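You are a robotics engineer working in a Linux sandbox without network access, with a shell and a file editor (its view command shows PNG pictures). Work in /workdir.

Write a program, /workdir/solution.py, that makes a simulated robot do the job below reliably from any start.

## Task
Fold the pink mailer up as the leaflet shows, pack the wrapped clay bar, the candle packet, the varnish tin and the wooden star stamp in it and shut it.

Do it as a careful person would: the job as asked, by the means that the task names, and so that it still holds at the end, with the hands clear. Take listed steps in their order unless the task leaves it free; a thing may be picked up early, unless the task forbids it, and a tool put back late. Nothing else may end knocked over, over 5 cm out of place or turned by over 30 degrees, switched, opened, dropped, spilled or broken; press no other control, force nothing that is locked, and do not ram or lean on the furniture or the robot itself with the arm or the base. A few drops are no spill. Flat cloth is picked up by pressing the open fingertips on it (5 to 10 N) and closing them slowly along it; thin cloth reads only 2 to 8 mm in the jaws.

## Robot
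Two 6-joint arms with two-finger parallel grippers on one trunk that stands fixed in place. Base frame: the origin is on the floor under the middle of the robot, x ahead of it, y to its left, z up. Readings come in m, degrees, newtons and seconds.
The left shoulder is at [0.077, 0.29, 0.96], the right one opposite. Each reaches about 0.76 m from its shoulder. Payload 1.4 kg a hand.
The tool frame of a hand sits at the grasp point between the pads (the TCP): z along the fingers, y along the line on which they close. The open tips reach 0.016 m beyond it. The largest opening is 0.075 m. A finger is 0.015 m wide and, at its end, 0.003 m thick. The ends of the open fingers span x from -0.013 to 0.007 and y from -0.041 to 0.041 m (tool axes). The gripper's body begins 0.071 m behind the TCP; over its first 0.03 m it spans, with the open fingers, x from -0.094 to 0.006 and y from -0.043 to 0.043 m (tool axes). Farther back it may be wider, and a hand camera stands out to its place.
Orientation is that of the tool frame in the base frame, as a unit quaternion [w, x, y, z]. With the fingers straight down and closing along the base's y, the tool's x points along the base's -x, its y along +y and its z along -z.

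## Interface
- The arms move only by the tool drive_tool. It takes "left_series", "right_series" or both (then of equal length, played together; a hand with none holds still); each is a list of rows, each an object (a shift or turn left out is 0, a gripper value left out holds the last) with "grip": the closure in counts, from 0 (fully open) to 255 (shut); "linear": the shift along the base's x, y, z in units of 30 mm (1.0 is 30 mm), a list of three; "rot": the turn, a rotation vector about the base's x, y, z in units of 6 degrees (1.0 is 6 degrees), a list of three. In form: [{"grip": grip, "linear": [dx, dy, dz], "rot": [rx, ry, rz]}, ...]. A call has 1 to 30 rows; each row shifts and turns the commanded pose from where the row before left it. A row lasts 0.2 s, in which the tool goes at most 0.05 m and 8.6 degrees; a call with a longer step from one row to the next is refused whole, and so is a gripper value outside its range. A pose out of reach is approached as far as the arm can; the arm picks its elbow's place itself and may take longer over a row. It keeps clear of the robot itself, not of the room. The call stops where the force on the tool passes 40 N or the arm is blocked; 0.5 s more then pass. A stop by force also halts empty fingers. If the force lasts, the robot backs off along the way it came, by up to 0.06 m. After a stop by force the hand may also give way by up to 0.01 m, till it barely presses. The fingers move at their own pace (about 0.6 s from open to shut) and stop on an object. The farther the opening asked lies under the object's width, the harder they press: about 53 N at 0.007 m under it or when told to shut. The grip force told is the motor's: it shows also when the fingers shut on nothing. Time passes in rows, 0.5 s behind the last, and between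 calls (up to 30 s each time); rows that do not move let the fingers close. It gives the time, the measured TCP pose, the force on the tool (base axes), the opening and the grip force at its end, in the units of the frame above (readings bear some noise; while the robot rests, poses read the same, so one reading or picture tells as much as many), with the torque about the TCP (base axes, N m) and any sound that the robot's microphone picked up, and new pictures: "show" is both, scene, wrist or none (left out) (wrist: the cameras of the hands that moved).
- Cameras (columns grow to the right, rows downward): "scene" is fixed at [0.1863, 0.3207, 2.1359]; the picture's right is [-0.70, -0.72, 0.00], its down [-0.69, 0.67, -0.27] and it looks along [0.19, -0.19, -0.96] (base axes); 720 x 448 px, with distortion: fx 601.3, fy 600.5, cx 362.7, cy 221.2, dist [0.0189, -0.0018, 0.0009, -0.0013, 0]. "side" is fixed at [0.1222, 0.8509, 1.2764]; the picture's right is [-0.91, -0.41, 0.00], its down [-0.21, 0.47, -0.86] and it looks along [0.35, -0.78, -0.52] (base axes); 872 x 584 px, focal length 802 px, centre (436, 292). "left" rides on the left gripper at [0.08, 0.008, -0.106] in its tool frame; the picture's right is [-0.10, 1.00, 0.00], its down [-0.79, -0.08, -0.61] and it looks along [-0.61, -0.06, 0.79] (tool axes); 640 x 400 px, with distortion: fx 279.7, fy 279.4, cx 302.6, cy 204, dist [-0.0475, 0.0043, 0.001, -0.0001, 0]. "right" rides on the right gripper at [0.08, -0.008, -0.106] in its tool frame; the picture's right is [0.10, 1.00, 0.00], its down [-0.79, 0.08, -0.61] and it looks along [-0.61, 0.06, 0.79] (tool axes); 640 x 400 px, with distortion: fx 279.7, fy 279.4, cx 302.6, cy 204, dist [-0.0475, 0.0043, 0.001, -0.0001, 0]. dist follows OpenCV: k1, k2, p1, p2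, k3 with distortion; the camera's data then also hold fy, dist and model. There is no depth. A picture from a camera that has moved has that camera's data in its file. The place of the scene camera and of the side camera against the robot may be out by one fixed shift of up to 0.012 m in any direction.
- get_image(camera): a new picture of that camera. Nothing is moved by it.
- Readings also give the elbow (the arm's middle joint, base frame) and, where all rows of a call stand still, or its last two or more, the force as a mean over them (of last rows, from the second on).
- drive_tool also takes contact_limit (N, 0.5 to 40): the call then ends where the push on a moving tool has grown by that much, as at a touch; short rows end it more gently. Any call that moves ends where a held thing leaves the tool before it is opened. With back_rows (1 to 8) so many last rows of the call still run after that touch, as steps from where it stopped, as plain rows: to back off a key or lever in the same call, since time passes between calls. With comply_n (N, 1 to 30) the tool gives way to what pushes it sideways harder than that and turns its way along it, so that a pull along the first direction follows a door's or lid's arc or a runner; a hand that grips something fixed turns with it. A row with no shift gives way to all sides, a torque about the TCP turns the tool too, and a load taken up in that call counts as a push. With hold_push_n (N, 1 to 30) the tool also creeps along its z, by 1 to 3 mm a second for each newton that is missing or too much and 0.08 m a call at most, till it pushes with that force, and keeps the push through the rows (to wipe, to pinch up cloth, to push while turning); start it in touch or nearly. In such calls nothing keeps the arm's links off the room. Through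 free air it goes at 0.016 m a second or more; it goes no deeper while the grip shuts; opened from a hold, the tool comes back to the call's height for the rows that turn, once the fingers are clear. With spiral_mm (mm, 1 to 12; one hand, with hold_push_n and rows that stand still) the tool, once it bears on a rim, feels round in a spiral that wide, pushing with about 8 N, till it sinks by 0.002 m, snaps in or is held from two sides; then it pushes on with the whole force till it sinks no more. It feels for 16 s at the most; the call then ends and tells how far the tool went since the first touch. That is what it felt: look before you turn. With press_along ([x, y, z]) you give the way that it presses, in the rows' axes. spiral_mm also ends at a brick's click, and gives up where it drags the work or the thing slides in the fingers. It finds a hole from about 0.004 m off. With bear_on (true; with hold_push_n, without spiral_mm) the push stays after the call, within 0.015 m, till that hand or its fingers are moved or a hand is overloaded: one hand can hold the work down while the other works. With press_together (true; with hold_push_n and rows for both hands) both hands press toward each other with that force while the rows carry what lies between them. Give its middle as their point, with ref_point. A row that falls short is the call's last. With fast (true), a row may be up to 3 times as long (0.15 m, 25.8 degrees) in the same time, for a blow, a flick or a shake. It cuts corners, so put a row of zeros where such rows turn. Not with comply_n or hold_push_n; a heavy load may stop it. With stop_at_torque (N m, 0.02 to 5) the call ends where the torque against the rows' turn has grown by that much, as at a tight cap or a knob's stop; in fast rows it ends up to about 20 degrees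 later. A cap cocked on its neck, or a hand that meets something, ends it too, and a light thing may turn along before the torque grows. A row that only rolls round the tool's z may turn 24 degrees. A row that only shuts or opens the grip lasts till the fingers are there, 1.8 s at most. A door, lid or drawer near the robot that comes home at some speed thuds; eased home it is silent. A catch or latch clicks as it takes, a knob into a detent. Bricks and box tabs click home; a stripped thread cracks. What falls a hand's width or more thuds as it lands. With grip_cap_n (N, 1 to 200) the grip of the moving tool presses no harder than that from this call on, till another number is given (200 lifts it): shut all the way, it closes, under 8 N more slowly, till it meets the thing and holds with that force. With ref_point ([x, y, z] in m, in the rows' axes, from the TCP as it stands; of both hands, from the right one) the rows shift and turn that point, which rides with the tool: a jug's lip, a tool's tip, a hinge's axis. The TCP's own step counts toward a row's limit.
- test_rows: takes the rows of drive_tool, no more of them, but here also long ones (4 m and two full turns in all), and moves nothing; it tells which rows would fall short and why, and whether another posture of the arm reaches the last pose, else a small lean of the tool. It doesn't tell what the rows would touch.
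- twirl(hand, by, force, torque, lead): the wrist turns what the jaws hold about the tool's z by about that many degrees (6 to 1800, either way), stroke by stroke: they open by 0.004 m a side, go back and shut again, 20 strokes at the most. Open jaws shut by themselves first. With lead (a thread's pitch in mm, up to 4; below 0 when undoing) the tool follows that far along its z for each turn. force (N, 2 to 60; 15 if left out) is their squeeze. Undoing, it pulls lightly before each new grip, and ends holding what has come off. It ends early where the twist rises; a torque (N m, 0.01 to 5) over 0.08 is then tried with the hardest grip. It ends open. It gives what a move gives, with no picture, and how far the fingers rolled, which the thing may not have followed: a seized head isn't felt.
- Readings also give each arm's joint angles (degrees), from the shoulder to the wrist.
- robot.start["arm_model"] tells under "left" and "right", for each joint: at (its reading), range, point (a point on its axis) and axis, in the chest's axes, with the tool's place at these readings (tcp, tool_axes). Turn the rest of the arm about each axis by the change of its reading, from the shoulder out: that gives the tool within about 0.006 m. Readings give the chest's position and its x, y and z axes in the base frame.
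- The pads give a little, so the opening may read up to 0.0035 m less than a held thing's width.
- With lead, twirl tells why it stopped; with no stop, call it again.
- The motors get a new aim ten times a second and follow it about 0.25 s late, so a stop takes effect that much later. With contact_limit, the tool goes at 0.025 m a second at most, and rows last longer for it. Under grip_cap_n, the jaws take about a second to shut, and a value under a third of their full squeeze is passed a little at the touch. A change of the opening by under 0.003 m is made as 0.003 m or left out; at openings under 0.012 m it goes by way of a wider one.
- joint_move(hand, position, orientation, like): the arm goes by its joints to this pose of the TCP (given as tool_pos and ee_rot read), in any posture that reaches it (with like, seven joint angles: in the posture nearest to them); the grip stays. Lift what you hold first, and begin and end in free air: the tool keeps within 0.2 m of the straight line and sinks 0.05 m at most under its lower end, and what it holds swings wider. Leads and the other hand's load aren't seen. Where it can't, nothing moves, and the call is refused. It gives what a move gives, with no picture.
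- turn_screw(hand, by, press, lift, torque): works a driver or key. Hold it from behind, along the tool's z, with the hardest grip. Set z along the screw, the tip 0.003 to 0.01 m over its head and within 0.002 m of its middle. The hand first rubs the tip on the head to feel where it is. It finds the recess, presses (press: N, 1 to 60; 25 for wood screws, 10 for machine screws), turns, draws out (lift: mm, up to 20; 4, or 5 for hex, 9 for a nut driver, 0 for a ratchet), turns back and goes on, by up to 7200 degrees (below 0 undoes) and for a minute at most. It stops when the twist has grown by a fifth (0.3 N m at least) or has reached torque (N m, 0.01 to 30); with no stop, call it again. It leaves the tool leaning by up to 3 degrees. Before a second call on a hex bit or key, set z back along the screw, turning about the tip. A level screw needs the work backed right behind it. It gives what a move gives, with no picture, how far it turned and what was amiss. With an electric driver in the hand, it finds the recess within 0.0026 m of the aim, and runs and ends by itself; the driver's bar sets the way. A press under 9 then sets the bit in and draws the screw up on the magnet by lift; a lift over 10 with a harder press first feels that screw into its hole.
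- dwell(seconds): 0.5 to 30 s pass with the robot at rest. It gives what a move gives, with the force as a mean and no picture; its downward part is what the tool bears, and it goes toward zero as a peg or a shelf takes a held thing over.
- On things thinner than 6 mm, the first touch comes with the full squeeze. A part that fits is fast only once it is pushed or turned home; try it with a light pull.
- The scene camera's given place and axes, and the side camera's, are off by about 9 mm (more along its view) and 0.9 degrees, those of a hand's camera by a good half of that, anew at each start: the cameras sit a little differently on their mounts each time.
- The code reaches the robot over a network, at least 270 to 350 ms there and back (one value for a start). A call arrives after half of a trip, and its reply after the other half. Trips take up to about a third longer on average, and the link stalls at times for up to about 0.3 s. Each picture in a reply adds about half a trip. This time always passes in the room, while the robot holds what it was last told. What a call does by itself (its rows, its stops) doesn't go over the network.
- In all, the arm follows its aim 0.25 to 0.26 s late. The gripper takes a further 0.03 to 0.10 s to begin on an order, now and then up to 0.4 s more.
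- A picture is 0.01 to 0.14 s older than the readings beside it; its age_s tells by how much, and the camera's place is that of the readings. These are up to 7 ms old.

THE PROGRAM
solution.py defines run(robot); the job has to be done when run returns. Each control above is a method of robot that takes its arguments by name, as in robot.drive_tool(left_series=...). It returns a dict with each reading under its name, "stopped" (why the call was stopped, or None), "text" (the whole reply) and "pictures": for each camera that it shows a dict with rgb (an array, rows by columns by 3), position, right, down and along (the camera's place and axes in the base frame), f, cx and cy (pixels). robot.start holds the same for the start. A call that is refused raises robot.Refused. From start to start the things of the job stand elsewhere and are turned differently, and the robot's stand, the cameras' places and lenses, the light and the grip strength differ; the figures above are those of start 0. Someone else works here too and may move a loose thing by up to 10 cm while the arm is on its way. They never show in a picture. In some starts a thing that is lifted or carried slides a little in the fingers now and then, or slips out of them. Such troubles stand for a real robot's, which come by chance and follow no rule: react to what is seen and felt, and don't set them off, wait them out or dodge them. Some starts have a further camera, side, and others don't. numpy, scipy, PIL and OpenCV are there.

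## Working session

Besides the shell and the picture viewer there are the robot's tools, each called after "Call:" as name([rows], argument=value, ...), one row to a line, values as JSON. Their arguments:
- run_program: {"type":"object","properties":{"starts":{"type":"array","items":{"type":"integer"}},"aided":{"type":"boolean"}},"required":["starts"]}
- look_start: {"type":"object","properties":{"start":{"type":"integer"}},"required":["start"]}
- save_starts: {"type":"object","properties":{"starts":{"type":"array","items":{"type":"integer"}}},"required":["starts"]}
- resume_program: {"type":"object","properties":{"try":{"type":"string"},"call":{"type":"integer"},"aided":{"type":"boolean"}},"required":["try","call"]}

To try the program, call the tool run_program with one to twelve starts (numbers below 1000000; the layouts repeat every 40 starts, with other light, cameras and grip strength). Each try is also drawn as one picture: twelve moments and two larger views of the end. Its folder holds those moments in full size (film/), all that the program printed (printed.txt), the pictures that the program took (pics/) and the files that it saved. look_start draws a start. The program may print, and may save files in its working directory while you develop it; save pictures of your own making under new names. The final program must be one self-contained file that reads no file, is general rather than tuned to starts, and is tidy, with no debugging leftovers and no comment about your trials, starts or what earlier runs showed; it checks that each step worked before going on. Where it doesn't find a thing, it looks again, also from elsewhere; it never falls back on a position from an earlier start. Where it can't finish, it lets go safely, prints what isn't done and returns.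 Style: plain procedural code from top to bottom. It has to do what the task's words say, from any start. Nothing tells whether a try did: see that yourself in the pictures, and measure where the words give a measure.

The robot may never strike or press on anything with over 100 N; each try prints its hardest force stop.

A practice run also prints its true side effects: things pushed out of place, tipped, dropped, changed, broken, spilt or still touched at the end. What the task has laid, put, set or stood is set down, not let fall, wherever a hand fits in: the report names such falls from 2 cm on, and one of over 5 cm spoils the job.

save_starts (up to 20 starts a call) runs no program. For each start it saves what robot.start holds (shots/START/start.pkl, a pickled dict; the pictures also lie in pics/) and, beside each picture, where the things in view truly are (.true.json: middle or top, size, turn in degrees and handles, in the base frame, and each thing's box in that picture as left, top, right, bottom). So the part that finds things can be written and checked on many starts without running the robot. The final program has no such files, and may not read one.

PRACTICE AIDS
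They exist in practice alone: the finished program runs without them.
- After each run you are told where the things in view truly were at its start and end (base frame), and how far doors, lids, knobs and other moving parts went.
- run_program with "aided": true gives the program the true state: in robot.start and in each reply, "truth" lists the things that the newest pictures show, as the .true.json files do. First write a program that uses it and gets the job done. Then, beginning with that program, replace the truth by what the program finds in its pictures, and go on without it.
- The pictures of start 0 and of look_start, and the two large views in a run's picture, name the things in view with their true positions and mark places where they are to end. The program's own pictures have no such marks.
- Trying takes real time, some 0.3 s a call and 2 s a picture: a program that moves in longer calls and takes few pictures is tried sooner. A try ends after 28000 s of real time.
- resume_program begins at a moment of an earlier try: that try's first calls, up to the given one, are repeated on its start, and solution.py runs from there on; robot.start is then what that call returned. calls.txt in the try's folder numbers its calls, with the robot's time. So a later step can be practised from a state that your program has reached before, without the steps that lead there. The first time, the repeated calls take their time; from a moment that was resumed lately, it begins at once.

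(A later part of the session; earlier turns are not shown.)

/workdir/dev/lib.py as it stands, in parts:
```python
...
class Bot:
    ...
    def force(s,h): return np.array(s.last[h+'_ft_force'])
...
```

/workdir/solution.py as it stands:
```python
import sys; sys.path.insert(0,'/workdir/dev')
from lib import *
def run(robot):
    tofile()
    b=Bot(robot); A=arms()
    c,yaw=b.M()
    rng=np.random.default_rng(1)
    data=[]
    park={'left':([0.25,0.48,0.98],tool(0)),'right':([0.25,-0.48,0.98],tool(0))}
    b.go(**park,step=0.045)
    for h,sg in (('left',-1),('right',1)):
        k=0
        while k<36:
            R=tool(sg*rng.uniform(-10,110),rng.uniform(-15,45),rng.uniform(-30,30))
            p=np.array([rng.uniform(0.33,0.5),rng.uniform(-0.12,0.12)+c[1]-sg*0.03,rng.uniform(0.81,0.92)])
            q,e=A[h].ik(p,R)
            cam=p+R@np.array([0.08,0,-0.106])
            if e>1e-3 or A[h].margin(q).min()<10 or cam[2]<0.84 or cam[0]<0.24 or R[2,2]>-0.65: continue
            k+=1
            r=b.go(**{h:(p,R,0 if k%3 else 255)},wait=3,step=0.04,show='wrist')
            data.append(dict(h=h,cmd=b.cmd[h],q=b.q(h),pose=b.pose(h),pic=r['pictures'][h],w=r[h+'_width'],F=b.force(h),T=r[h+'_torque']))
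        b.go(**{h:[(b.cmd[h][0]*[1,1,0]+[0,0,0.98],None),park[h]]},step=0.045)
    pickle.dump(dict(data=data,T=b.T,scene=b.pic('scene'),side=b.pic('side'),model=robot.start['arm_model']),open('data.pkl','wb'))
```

```bash
cd /workdir
mkdir -p src; cat > src/a_core.py <<'E'
"""Fold the pink mailer, pack the four things in it and shut it.

Lengths are in millimetres and angles in degrees throughout. The mailer's own frame has its
origin on the table under the middle of its floor, x to its right wall and y to its lid.
"""
import cv2
import numpy as np

HANDS = ("left", "right")
TABLE = 740.0
CARD = 3.0
UP = np.array([0.0, 0.0, 1.0])
S = {}


class GiveUp(Exception):
    """The job cannot go on; the text says what is not done."""


# ---------------------------------------------------------------- rotations

def turn(vector):
    return cv2.Rodrigues(np.radians(np.asarray(vector, float)))[0]


def turn_of(matrix):
    return np.degrees(cv2.Rodrigues(np.ascontiguousarray(matrix))[0].ravel())


def about_z(angle):
    return turn([0, 0, angle])


def wrap(angle):
    return (angle + 180) % 360 - 180


def unit(v):
    return np.asarray(v, float) / np.linalg.norm(v)


def square_up(matrix):
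    u, _, v = np.linalg.svd(matrix)
    return u @ v


def from_quaternion(q):
    sine = np.linalg.norm(q[1:])
    return turn(np.array(q[1:]) / max(sine, 1e-9) * 2 * np.degrees(np.arctan2(sine, q[0])))


def to_quaternion(matrix):
    v = np.radians(turn_of(matrix))
    angle = max(np.linalg.norm(v), 1e-9)
    return [float(np.cos(angle / 2))] + [float(x) for x in v / angle * np.sin(angle / 2)]


def attitude(heading, pitch=0.0, roll=0.0):
    """Fingers down, heels to the heading; pitch swings the tips there, roll swings them to its left."""
    return about_z(heading) @ turn([roll, 0, 0]) @ turn([0, -pitch, 0]) @ np.diag([-1.0, 1.0, -1.0])


# ---------------------------------------------------------------- the arms

JOINTS = [0, 1, 3, 4, 5, 6]
STIFFNESS = np.array([80.0, 80.0, 80.0, 10.0, 10.0, 10.0])       # N m per radian
DEAD_BAND = np.array([0.25, 1.3, 0.9, 0.9, 0.75, 0.55])          # lag that friction causes
SAG = np.array([0.0, 0.07, 0.1, 0.6, 0.6, 0.0])                  # degrees per N m of weight
LINK_MASS = np.array([1.47, 0.98, 0.47, 0.4, 0.6])
TIP = np.array([0.0, 0.0, 16.0])
OPEN = 75.0
# Calibration: joint offsets, turn and shift of the base, turn and shift of the hand's camera.
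CAL_SPREAD = np.array([1.2, 1.2, 0.8, 2.8, 1.2, 4.0, 0.5, 0.8, 1.0, 7, 5, 2, 0.35, 0.35, 0.35, 5, 5, 5])


def read_joints(hand):
    """The joint angles, refined with the finer reading of the tool's pose."""
    reply = S["reply"]
    place = np.array(reply[hand + "_tool_pos"]) * 1000
    q = np.array(reply[hand + "_joint angles"])[JOINTS]
    finer = solve(S[hand], place, from_quaternion(reply[hand + "_ee_rot"]), q)[0]
    return q + np.clip(finer - q, -0.05, 0.05)


def set_up_arms(robot):
    S.clear()
    S.update(robot=robot, reply=robot.start)
    chest = np.array(robot.start["chest position"]) * 1000
    for hand in HANDS:
        model = robot.start["arm_model"][hand]
        axis = np.array(model["axis"])[JOINTS]
        S[hand] = arm = dict(
            at=np.array(model["at"])[JOINTS], limits=np.array(model["range"])[JOINTS],
            point=np.array(model["point"])[JOINTS] * 1000 + chest,
            axis=axis / np.linalg.norm(axis, axis=1)[:, None],
            tcp=np.array(model["tcp"]) * 1000 + chest, axes=square_up(np.array(model["tool_axes"]).T),
            cal=np.zeros(18), dead=DEAD_BAND.copy(), bias=np.zeros(6), drag=np.zeros(6),
            push=np.zeros(3), width=OPEN, lags=[])
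        arm["q"] = read_joints(hand)
        arm["sent"] = chain(arm, arm["q"])[:2]
        lens = robot.start["pictures"][hand]
        place, axes = arm["sent"]
        arm["mount"] = (axes.T @ (np.array(lens["position"]) * 1000 - place),
                        axes.T @ square_up(np.c_[lens["right"], lens["down"], lens["along"]]))


def chain(arm, q):
    """Place and axes of the TCP by the arm's model, and a point on each joint with its axis."""
    axes, shift = np.eye(3), np.zeros(3)
    points, lines = np.empty((6, 3)), np.empty((6, 3))
    for i in range(6):
        points[i], lines[i] = axes @ arm["point"][i] + shift, axes @ arm["axis"][i]
        axes = axes @ turn(arm["axis"][i] * (q[i] - arm["at"][i]))
        shift = points[i] - axes @ arm["point"][i]
    return axes @ arm["tcp"] + shift, axes @ arm["axes"], points, lines


def solve(arm, place, axes, q):
    """Joint angles near q that put the model's TCP there, and by how much they miss."""
    q = np.array(q, float)
    for _ in range(40):
        p, a, points, lines = chain(arm, q)
        miss = np.r_[place - p, np.radians(turn_of(axes @ a.T)) * 200]
        if np.linalg.norm(miss) < 0.01:
            break
        jacobian = np.vstack([np.cross(lines, p - points).T, lines.T * 200])
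        step = jacobian.T @ np.linalg.solve(jacobian @ jacobian.T + 4 * np.eye(6), miss)
        q += np.degrees(step * min(1, 0.3 / np.abs(step).max()))
    return q, np.linalg.norm(miss)


def sag(arm, q):
    _, axes, p, lines = chain(arm, q)
    centres = np.array([(p[1] + p[2]) / 2, (p[2] + p[3]) / 2, (p[3] + p[4]) / 2, p[4], p[5] + 20 * axes[:, 2]])
    torque = np.zeros(6)
    for j in range(1, 5):
        lever = LINK_MASS[j - 1:] @ (centres[j - 1:] - p[j]) / 1000
        torque[j] = 9.81 * (lever[0] * lines[j, 1] - lever[1] * lines[j, 0])
    return SAG * torque


BASE_PIVOT = np.array([430.0, 0.0, TABLE])


def true_pose(arm, q, cal=None):
    """Where the fingertips truly are at these readings, and the tool's axes."""
    cal = arm["cal"] if cal is None else cal
    place, axes = chain(arm, q + cal[:6] + sag(arm, q))[:2]
    base = turn(cal[6:9])
    return base @ (place + axes @ TIP - BASE_PIVOT) + BASE_PIVOT + cal[9:12], base @ axes


def camera_pose(arm, q, cal=None):
    cal = arm["cal"] if cal is None else cal
    tip, axes = true_pose(arm, q, cal)
    return tip + axes @ (arm["mount"][0] + cal[15:18] - TIP), axes @ turn(cal[12:15]) @ arm["mount"][1]


def joints_for(arm, tip, axes, near=None):
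    """The readings at which the fingertips are truly there, and the room left to the joints' ends."""
    cal = arm["cal"]
    base = turn(cal[6:9])
    axes = base.T @ axes
    place = base.T @ (tip - BASE_PIVOT - cal[9:12]) + BASE_PIVOT - axes @ TIP
    if near is None:
        wrist = place - axes @ [44.0, 0.0, 166.0] - arm["point"][0]
        bearing = np.degrees(np.arctan2(wrist[1], wrist[0]))
        heel = np.degrees(np.arctan2(-axes[1, 0], -axes[0, 0]))
        near = np.array([bearing * arm["axis"][0, 2], 45.0, 95.0, 30.0, 90.0, 0.0])
        near[5] = -wrap(heel - bearing) * arm["axis"][0, 2]
    q, miss = solve(arm, place, axes, near)
    q = q - cal[:6] - sag(arm, q - cal[:6])
    room = np.minimum(q - arm["limits"][:, 0], arm["limits"][:, 1] - q)
    room[2] -= 12
    return q, room.min() if miss < 0.1 else -90.0


def tip_now(hand):
    return true_pose(S[hand], read_joints(hand))


def tip_meant(hand):
    return true_pose(S[hand], S[hand]["q"])


# ---------------------------------------------------------------- moving

def to(tip=None, axes=None, width=None, push=(0, 0, 0), free=False):
    """A waypoint: place of the fingertips, tool axes, opening, and the force that the tips are to exert.

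    A free waypoint is approached by the joints rather than along a line."""
    return dict(tip=tip, axes=axes, width=width, push=np.array(push, float), free=free)


def yield_of(arm, q, push):
    """How far the joints give under a force at the fingertips."""
    place, axes, points, lines = chain(arm, q)
    return np.degrees(np.cross(lines, place + axes @ TIP - points) @ push / 1000 / STIFFNESS)


def plan_leg(arm, start, goal, count):
    """The rows of one leg: joint angles, force and opening for each."""
    q, push, width = start
    tip, axes = true_pose(arm, q)
    end_tip = tip if goal["tip"] is None else np.asarray(goal["tip"], float)
    end_axes = axes if goal["axes"] is None else goal["axes"]
    width = width if goal["width"] is None else goal["width"]
    swing = turn_of(end_axes @ axes.T)
    end_q, room = joints_for(arm, end_tip, end_axes, None if goal["free"] else q)
    rows = []
    for k in np.arange(1, count + 1) / count:
        if goal["free"]:
            now = q + (end_q - q) * k
        else:
            now, left = joints_for(arm, tip + (end_tip - tip) * k, turn(swing * k) @ axes, rows[-1][0] if rows else q)
            room = min(room, left)
        rows.append((now, push + (goal["push"] - push) * k, width))
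    if room < 0:
        raise GiveUp("a pose that the job needs is out of reach")
    return rows


def leg_length(arm, start, goal, step, swing):
    poses = [true_pose(arm, start[0])] + [true_pose(arm, row[0]) for row in plan_leg(arm, start, goal, 3)]
    far = max(np.linalg.norm(b[0] - a[0]) for a, b in zip(poses, poses[1:])) * 3
    wide = max(np.linalg.norm(turn_of(b[1] @ a[1].T)) for a, b in zip(poses, poses[1:])) * 3
    firm = np.linalg.norm(goal["push"] - start[1]) / 4
    return int(np.ceil(max(far / step, wide / swing, firm, 1) - 1e-6))


def move(left=None, right=None, step=30.0, swing=7.0, rest=0, show=None):
    """Take one or both hands through their waypoints together; step and swing are the pace of a row."""
    ways = {hand: way if isinstance(way, list) else [way]
            for hand, way in zip(HANDS, (left, right)) if way is not None}
    plans = {hand: [(S[hand]["q"], S[hand]["push"], S[hand]["width"])] for hand in ways}
    for leg in range(max(map(len, ways.values()))):
        goals = {hand: way[leg] if leg < len(way) else to(push=way[-1]["push"]) for hand, way in ways.items()}
        count = max(leg_length(S[hand], plans[hand][-1], goals[hand], step, swing) for hand in ways)
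        for hand in ways:
            plans[hand] += plan_leg(S[hand], plans[hand][-1], goals[hand], count)
    aims = {hand: [aim_for(S[hand], *row) for row in plan[1:] + plan[-1:] * rest] for hand, plan in plans.items()}
    return send(aims, show)


def aim_for(arm, q, push, width):
    """The pose to command so that the soft joints come to q against friction and the force."""
    arm["drag"] = np.clip(arm["drag"] + (q - arm["q"]) / 0.15, -1, 1)
    arm.update(q=q, push=push, width=width)
    aim = q + arm["drag"] * arm["dead"] + arm["bias"] + yield_of(arm, q, push)
    arm["aim"] = np.clip(aim, arm["limits"][:, 0] + 0.5, arm["limits"][:, 1] - 0.5)
    return chain(arm, arm["aim"])[:2] + (width,)


def send(aims, show=None):
    series = {hand: [] for hand in aims}
    for poses in zip(*aims.values()):
        steps = [(place - S[hand]["sent"][0], turn_of(axes @ S[hand]["sent"][1].T))
                 for hand, (place, axes, _) in zip(aims, poses)]
        parts = int(max(max(np.linalg.norm(d) / 49.5, np.linalg.norm(r) / 8.5) for d, r in steps)) + 1
        for hand, (place, axes, width), (d, r) in zip(aims, poses, steps):
            series[hand] += [dict(linear=(d / parts / 30).tolist(), rot=(r / parts / 6).tolist(),
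                                  grip=int(round(255 * (1 - width / OPEN))))] * parts
            S[hand]["sent"] = (place, axes)
    total = len(next(iter(series.values())))
    for first in range(0, total, 30):
        extra = dict(show=show) if show and first + 30 >= total else {}
        reply = call("drive_tool", **{hand + "_series": rows[first:first + 30] for hand, rows in series.items()}, **extra)
        if reply["stopped"] or "out of reach" in reply["text"]:
            for hand in aims:
                take_stock(hand)
            return False
    return True


def call(name, **arguments):
    reply = getattr(S["robot"], name)(**arguments)
    if "clock" in reply:
        S["reply"] = reply
    return reply


def take_stock(hand):
    """After a move that was cut short, go on from where the arm is."""
    arm = S[hand]
    arm.update(q=read_joints(hand), push=np.zeros(3), drag=np.zeros(6))
    arm["sent"] = chain(arm, arm["q"])[:2]


def anchor(hand):
    """Set the commanded pose outright, in free air, so that the rows count from a known place."""
    arm = S[hand]
    place, axes = chain(arm, arm["q"])[:2]
    like = np.insert(arm["q"], 2, 0.0).tolist()
    call("joint_move", hand=hand, position=(place / 1000).tolist(), orientation=to_quaternion(axes), like=like)
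    arm.update(sent=(place, axes), aim=arm["q"].copy(), drag=np.zeros(6))


def learn_friction(hand):
    """Refit each joint's lag from the moves that ended in free air."""
    arm = S[hand]
    arm["lags"].append((arm["drag"].copy(), arm["aim"] - read_joints(hand)))
    drag, lag = (np.array(x) for x in zip(*arm["lags"][-24:]))
    for j in range(6):
        sure = np.abs(drag[:, j]) > 0.99
        rows = np.vstack([np.c_[drag[sure, j], np.ones(sure.sum())], np.eye(2)])
        arm["dead"][j], arm["bias"][j] = np.linalg.lstsq(rows, np.r_[lag[sure, j], DEAD_BAND[j], 0], rcond=None)[0]
E
cat > src/b_see.py <<'E'


# ---------------------------------------------------------------- cameras

def view_of(name, picture):
    """A picture with its lens, and the best known place and axes of its camera."""
    view = dict(name=name, rgb=picture["rgb"].astype(np.float32), lens=np.array(picture.get("dist", [0.0] * 5)),
                focus=np.array([picture["f"], picture.get("fy", picture["f"])]),
                centre=np.array([picture["cx"], picture["cy"]]))
    if name in HANDS:
        view["q"] = read_joints(name)
        view["pose"] = camera_pose(S[name], view["q"])
    else:
        view["pose"] = S.get(name + " pose") or (
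            np.array(picture["position"]) * 1000, square_up(np.c_[picture["right"], picture["down"], picture["along"]]))
    smooth = cv2.GaussianBlur(view["rgb"], (0, 0), 0.7)
    view["pink"], view["grey"] = smooth[..., 0] - smooth[..., 1], smooth.mean(2)
    return view


def look(name):
    return view_of(name, call("get_image", camera=name)["pictures"][name])


def project(view, points, pose=None):
    place, axes = pose or view["pose"]
    c = (np.asarray(points, float) - place) @ axes
    depth = np.maximum(c[..., 2], 1.0)
    x, y = c[..., 0] / depth, c[..., 1] / depth
    k1, k2, p1, p2 = view["lens"][:4]
    r = np.minimum(x * x + y * y, 4.0)
    k = 1 + k1 * r + k2 * r * r
    return np.stack([x * k + 2 * p1 * x * y + p2 * (r + 2 * x * x),
                     y * k + p1 * (r + 2 * y * y) + 2 * p2 * x * y], -1) * view["focus"] + view["centre"]


def sample(image, pixels, outside=0.0):
    pixels = np.asarray(pixels, np.float32)
    return cv2.remap(image, pixels[..., 0], pixels[..., 1], cv2.INTER_LINEAR, borderValue=(outside,) * 3)


def fit(errors, x, rounds=3, soft=1.0, plain=0):
    """Least squares that ignores outliers, except among the last `plain` errors; gives x and its covariance."""
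    x = np.array(x, float)
    for _ in range(rounds):
        now = errors(x)
        slopes = np.array([errors(x + 0.01 * e) - now for e in np.eye(len(x))]).T / 0.01
        step = np.zeros(len(x))
        for widen in (4, 2, 1, 1):
            weight = 1 / np.sqrt(1 + ((now + slopes @ step) / soft / widen) ** 2)
            weight[len(now) - plain:] = 1
            weighted = slopes * weight[:, None]
            normal = weighted.T @ weighted + 1e-9 * np.eye(len(x))
            step = -np.linalg.solve(normal, weighted.T @ (now * weight))
        x += step
    return x, np.linalg.inv(normal)


# ---------------------------------------------------------------- the flat blank

HALF_OUTLINE = np.array([
    (0, -104.5), (7, -107.5), (10.5, -115.2), (91, -115.2), (92, -113.3), (117.8, -111.4), (143.3, -97.5),
    (143.3, -63), (139.5, -58.7), (153.5, -57.9), (153.5, -54.3), (217, -50.8), (217, -41), (219.7, -38.5),
    (219.7, -20.5), (217, -18), (217, 18), (219.7, 20.5), (219.7, 38.5), (217, 41), (217, 50.8), (153.5, 54.3),
    (153.5, 57.9), (139.5, 58.7), (143.3, 63), (143.3, 97.5), (117.8, 111.4), (92, 113.3), (86, 117),
    (98.7, 122.6), (109.5, 131.2), (117.5, 140.2), (124.3, 149.3), (133, 164), (133, 200.7), (84, 217.5),
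    (83, 224), (78.5, 226), (78.5, 254), (76.5, 262.5), (72, 269.8), (65, 275.2), (56, 277.4), (0, 277.4)])
OUTLINE = np.vstack([HALF_OUTLINE, (HALF_OUTLINE * [-1, 1])[-2:0:-1]])


def along_edges(corners, gap=4.0):
    """Points along the longer sides of an anticlockwise polygon, and the outward normal at each."""
    points, normals = [], []
    for a, b in zip(corners, np.roll(corners, -1, 0)):
        length = np.linalg.norm(b - a)
        if length >= 7:
            count, way = max(1, int((length - 3) / gap)), (b - a) / length
            points += [a + way * (1.5 + (i + 0.5) * (length - 3) / count) for i in range(count)]
            normals += [(way[1], -way[0])] * count
    return np.array(points), np.array(normals)


def placed(box, points):
    """From the mailer's frame to the robot's; box is its x, y and turn."""
    return np.asarray(points, float) @ about_z(box[2]).T + [box[0], box[1], TABLE]


def blank_edges(box):
    points, normals = along_edges(OUTLINE)
    rim = np.c_[points, np.full(len(points), CARD)]
    outward = np.c_[normals, np.zeros(len(points))]
    return placed(box, rim), outward @ about_z(box[2]).T, np.cross(outward, UP) @ about_z(box[2]).T


def find_edges(view, edges, pose, reach):
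    """For each point of an outline, the nearest step from pink to not pink across it."""
    points, outward, along = edges
    pixels = project(view, points, pose)
    way = project(view, points + along, pose) - pixels
    across = np.c_[way[:, 1], -way[:, 0]] / (np.linalg.norm(way, axis=1)[:, None] + 1e-9)
    across *= np.sign((across * (project(view, points + outward, pose) - pixels)).sum(1))[:, None]
    offsets = np.arange(-reach - 4, reach + 4.01, 0.5)
    line = pixels[:, None] + offsets[None, :, None] * across[:, None]
    pink, grey = sample(view["pink"], line), sample(view["grey"], line)
    drop = pink[:, 6:-10] - pink[:, 10:-6]
    clean = (pink[:, 2:-14] > 20) & (pink[:, 14:-2] < 0.55 * pink[:, 2:-14]) & (grey[:, 16:] > 0.42 * grey[:, :-16])
    offsets = offsets[8:-8]
    score = np.where(clean, drop, 0) * (1 - 0.3 * np.abs(offsets) / reach)
    best, rows = np.clip(score.argmax(1), 1, len(offsets) - 2), np.arange(len(points))
    a, b, c = drop[rows, best - 1], drop[rows, best], drop[rows, best + 1]
    found = pixels + (offsets[best] + 0.5 * np.clip(0.5 * (a - c) / np.minimum(a - 2 * b + c, -1e-3), -1, 1))[:, None] * across
    ahead = (points - pose[0]) @ pose[1]
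    good = (score[rows, best] > 7) & (np.hypot(ahead[:, 0], ahead[:, 1]) < 1.6 * ahead[:, 2])
    good &= ((found > 4) & (found < np.array(view["pink"].shape[::-1]) - 5)).all(1)
    return good, found[good], across[good]


def fit_camera(view, box, reaches, spread):
    """Turn and shift a camera till the blank's outline fits its picture; gives the pose and the edges met."""
    edges, (place, axes), x = blank_edges(box), view["pose"], np.zeros(6)
    for reach in reaches:
        good, found, across = find_edges(view, edges, (place + x[3:], turn(x[:3]) @ axes), reach)
        if good.sum() < 30:
            return None

        def errors(x):
            missed = project(view, edges[0][good], (place + x[3:], turn(x[:3]) @ axes)) - found
            return np.r_[(missed * across).sum(1), x / spread * reach / 2]
        x = fit(errors, x, 1, max(0.4, reach / 6), 6)[0]
    close = np.abs(errors(x)[:-6]) < 1
    if close.sum() < max(60, 0.7 * len(close)):
        return None
    return (place + x[3:], turn(x[:3]) @ axes), (np.nonzero(good)[0][close], found[close], across[close])


def from_above(view, image, gap, height, outside=0.0):
    """The table as a map: rows run along x and columns along y."""
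    xs, ys = np.arange(-50, 1000, gap), np.arange(-800, 800, gap)
    grid = np.stack(np.meshgrid(xs, ys, [TABLE + height], indexing="ij"), -1)[:, :, 0]
    return sample(image, project(view, grid), outside), xs, ys


def pinkness(view):
    """1 on the mailer's colour, -1 on the table and its like, 0 on what may hide either."""
    red, green, blue = np.moveaxis(cv2.GaussianBlur(view["rgb"], (0, 0), 1.0) + 1, 2, 0)
    pink = (red > 1.22 * green) & (red > 70) & (blue > 0.8 * green) & (blue < 0.95 * red)
    return np.where(pink, 1.0, np.where((red > 75) & (red < 1.17 * green) & (red < 215), -1.0, 0.0)).astype(np.float32)


def search_blank(view, gap=6.0):
    """The best match of the flat blank anywhere on the table: its pose, and the share of it that is seen."""
    chart, xs, ys = from_above(view, pinkness(view), gap, CARD)
    half = int(300 / gap)
    chart = cv2.copyMakeBorder(chart, half, half, half, half, cv2.BORDER_CONSTANT)
    best = (-1.0, None)
    for angle in range(-180, 180, 5):
        shape = np.zeros((2 * half + 1, 2 * half + 1), np.float32)
        corners = (OUTLINE @ about_z(angle)[:2, :2].T / gap + half)[:, ::-1]
        cv2.fillPoly(shape, [np.round(corners * 8).astype(np.int32)], 1.0, shift=3)
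        match = cv2.matchTemplate(chart, shape, cv2.TM_CCORR) / shape.sum()
        i, j = np.unravel_index(match.argmax(), match.shape)
        best = max(best, (match[i, j], (xs[i], ys[j], angle)))
    return np.array(best[1], float), best[0]


def fit_blank(views, box, reaches=(12, 8, 5, 3, 2)):
    """Shift and turn the flat blank till its outline fits the pictures; None where it does not."""
    rim = blank_edges((0, 0, 0))[0] - [0, 0, TABLE]
    for reach in reaches:
        met = [(view, *find_edges(view, blank_edges(box), view["pose"], reach)) for view in views]
        if sum(good.sum() for _, good, _, _ in met) < 40:
            return None

        def errors(x):
            return np.concatenate([((project(view, placed(x, rim[good])) - found) * across).sum(1)
                                   for view, good, found, across in met])
        box = fit(errors, box, 1, max(0.5, reach / 6))[0]
    return box if (np.abs(errors(box)) < 2).mean() > 0.6 else None


# ---------------------------------------------------------------- calibration

FINGER_CORNERS = np.array([[6.3, -39.0, 15.8], [6.3, 39.0, 15.8]])


def find_fingertip(grey, guess):
    """The peak of the dark finger near a pixel."""
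    left, top = int(guess[0]) - 40, int(guess[1]) - 45
    patch = cv2.resize(grey[top:top + 95, left:left + 80], None, fx=4, fy=4)
    dark, light = np.percentile(patch, 6), np.percentile(patch, 65)
    count, labels, stats, _ = cv2.connectedComponentsWithStats((patch < (dark + light) / 2).astype(np.uint8))
    if count < 2 or light < 1.5 * dark:
        return None
    finger = 1 + np.argmax(stats[1:, cv2.CC_STAT_AREA])
    peak = stats[finger, cv2.CC_STAT_TOP]
    columns = np.nonzero(labels[peak + 4:peak + 12] == finger)[1]
    if peak < 2 or not 3 < len(columns) / 32 < 12:
        return None
    return np.array([left + (columns.mean() + 0.5) / 4 - 0.5, top + (peak + 1) / 4 - 0.5])


def mounted(arm, cal):
    return arm["mount"][0] + cal[15:18], turn(cal[12:15]) @ arm["mount"][1]


def find_fingertips(hand, views):
    """The open fingertips' pixels; the brightest of several pictures has a clean background."""
    grey = np.max([view["grey"] for view in views], 0)
    tips = [find_fingertip(grey, guess) for guess in project(views[0], FINGER_CORNERS, S[hand]["mount"])]
    return None if tips[0] is None or tips[1] is None else np.array(tips)


def calibrate(sightings, fingertips, box):
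    """Fit both arms' errors and the blank's pose to the edges that the hands' cameras met."""
    rim = blank_edges((0, 0, 0))[0] - [0, 0, TABLE]

    def errors(x):
        parts, cals = [], dict(zip(HANDS, (x[:18], x[18:36])))
        for view, (index, found, across) in sightings:
            pose = camera_pose(S[view["name"]], view["q"], cals[view["name"]])
            missed = ((project(view, placed(x[36:], rim[index]), pose) - found) * across).sum(1)
            parts.append(missed * np.sqrt(12 / len(index)))
        for hand, (view, pixels) in fingertips.items():
            parts.append((project(view, FINGER_CORNERS, mounted(S[hand], cals[hand])) - pixels).ravel() / 0.4)
        return np.concatenate(parts + [x[:18] / CAL_SPREAD, x[18:36] / CAL_SPREAD])
    x = fit(errors, np.r_[S["left"]["cal"], S["right"]["cal"], box], 3, 2.0, 36 + 4 * len(fingertips))[0]
    S["left"]["cal"], S["right"]["cal"] = x[:18], x[18:36]
    return x[36:]
E
cat > dev/build.py <<'E'
import sys,glob
src=''.join(open(f).read() for f in sorted(glob.glob('/workdir/src/*.py')))
open('/workdir/dev/sol.py','w').write(src)
if len(sys.argv)>1:
    src+=open('/workdir/dev/hooks.py').read()+open(sys.argv[1]).read()
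open('/workdir/solution.py','w').write(src)
E
cat > dev/off.py <<'E'
import sys,pickle,json,glob,time; sys.path.insert(0,'/workdir/dev')
import numpy as np, cv2
np.set_printoptions(precision=1, suppress=True, linewidth=200)
from sol import *
class Fake:
    def __init__(s,n): s.start=pickle.load(open(f'/workdir/shots/{n}/start.pkl','rb'))
def truth(n):
    T={}
    for f in glob.glob(f'/workdir/shots/{n}/pics/*.true.json'):
        for t in json.load(open(f))['things']: T[t['name']]=t
    return T
E
python3 dev/build.py; cat > dev/t7.py <<'E'
from off import *
for n in range(40):
    r=Fake(n); set_up_arms(r); m=truth(n)['pink mailer']; t=time.time()
    v=view_of('scene',r.start['pictures']['scene'])
    box,sc=search_blank(v); b2=fit_blank([v],box)
    tr=np.array([m['centre'][0]*1000,m['centre'][1]*1000,m['yaw']])
    q,room=joints_for(S['left'],*tip_now('left')); q2,_=joints_for(S['right'],*tip_now('right'))
    print(n,round(float(sc),2),box-tr,None if b2 is None else b2-tr,round(time.time()-t,1),np.abs(q-S['left']['q']).max().round(2),np.abs(q2-S['right']['q']).max().round(2), end='\n' if n%2 else '  |  ')
E
export OMP_NUM_THREADS=1 OPENBLAS_NUM_THREADS=1; cd dev; python3 t7.py
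```

```text
0 0.59 [2. 1. 1.] [5.2 2.3 0.7] 0.3 0.01 0.01  |  1 0.54 [-6. 11.  1.] [-2.8 15.2 -0.1] 0.3 0.01 0.01
2 0.9 [ 4.  7. -2.] [ 4.   6.3 -0.5] 0.3 0.01 0.01  |  3 0.59 [-2. 18. -1.] [-4.1 14.8  0.2] 0.3 0.01 0.01
4 0.65 [-4. -1.  2.] [-4.5  1.4  0.2] 0.3 0.01 0.01  |  5 0.69 [-14. -20.   0.] [ -9.6 -15.7   0.2] 0.3 0.02 0.01
6 0.7 [-30.   2.   2.] [-25.1   1.7   0.1] 0.3 0.01 0.01  |  7 0.92 [-3. 11. -3.] [ 1.4  8.2 -0.6] 0.3 0.01 0.02
8 0.41 [-14.   5.  -1.] [-13.7   0.3  -0.3] 0.3 0.02 0.01  |  9 0.94 [2. 7. 1.] [4.9 9.3 0.9] 0.2 0.01 0.01
10 0.8 [ 17. -10.  -2.] [19.3 -6.9  0.4] 0.2 0.01 0.01  |  11 0.89 [-9.  4. -2.] [-6.8  9.5 -0.2] 0.2 0.02 0.01
12 0.93 [ 0. -9.  1.] [  0.8 -10.2  -0.6] 0.2 0.02 0.01  |  13 0.67 [ 0. 23. -1.] [-0.6 22.1  0. ] 0.2 0.02 0.01
14 0.53 [-26.  -3.   3.] [-21.8  -3.    0.7] 0.1 0.01 0.02  |  15 0.83 [-14.   2.   1.] [-15.6   1.8   0.1] 0.1 0.02 0.01
16 0.78 [  0. -11.  -3.] [ -3.4 -12.4  -0.8] 0.2 0.01 0.01  |  17 0.63 [-27.   5.  -1.] [-25.1   4.7   0.1] 0.2 0.01 0.01
18 0.4 [-7. -5.  1.] [-4.9 -1.2  0.4] 0.2 0.01 0.01  |  19 0.88 [ 1. -5.  2.] [ 4.  -5.6  0. ] 0.2 0.01 0.01
20 0.79 [  2. -21.  -1.] [  0.8 -22.4   0.1] 0.2 0.01 0.01  |  21 0.6 [  1. -28.  -1.] [  2.  -28.2   0.3] 0.2 0.01 0.02
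22 0.87 [44. 11.  2.] [44.9 13.3 -0.4] 0.2 0.02 0.01  |  23 0.62 [10. 10.  0.] [ 9.1 10.7  0.3] 0.2 0.02 0.01
24 0.61 [-8. 10.  2.] [-9.   6.5 -0. ] 0.2 0.02 0.01  |  25 0.81 [ -5. -18.   2.] [-10.2 -18.   -0.4] 0.1 0.01 0.01
26 0.97 [-22.  18.  -1.] [-21.3  15.3   0.4] 0.1 0.01 0.02  |  27 0.91 [ -1. -12.   1.] [  0.2 -11.2   0.9] 0.2 0.02 0.01
28 0.45 [ -90.   40. -104.] [-69.8  43.2 -99. ] 0.2 0.01 0.01  |  29 0.83 [10. -7.  1.] [ 9.6 -3.  -0.5] 0.2 0.02 0.01
30 0.86 [ 4. -5. -2.] [ 1.2 -4.8  0. ] 0.2 0.02 0.01  |  31 0.54 [10. 13. -3.] [10.1  9.4 -0.7] 0.1 0.01 0.01
32 0.46 [-3.  3.  1.] [-7.2  1.3  0.5] 0.1 0.02 0.01  |  33 0.5 [17. 24. -6.] [10.9  3.7 -0.2] 0.1 0.02 0.01
34 0.69 [ 26. -18.  -2.] [ 23.  -18.2  -0.3] 0.1 0.02 0.01  |  35 0.43 [ 23. -25.   0.] [ 25.1 -20.9  -0.8] 0.2 0.01 0.01
36 0.9 [3. 3. 3.] [2.4 5.1 0.9] 0.2 0.01 0.01  |  37 0.79 [12.  0.  0.] [9.4 0.8 1.1] 0.2 0.01 0.01
38 0.94 [  -7.    7. -360.] [  -3.1   10.8 -360.6] 0.2 0.01 0.01  |  39 0.64 [  2. -19.   1.] [  2.7 -16.5  -0.5] 0.1 0.01 0.01
```

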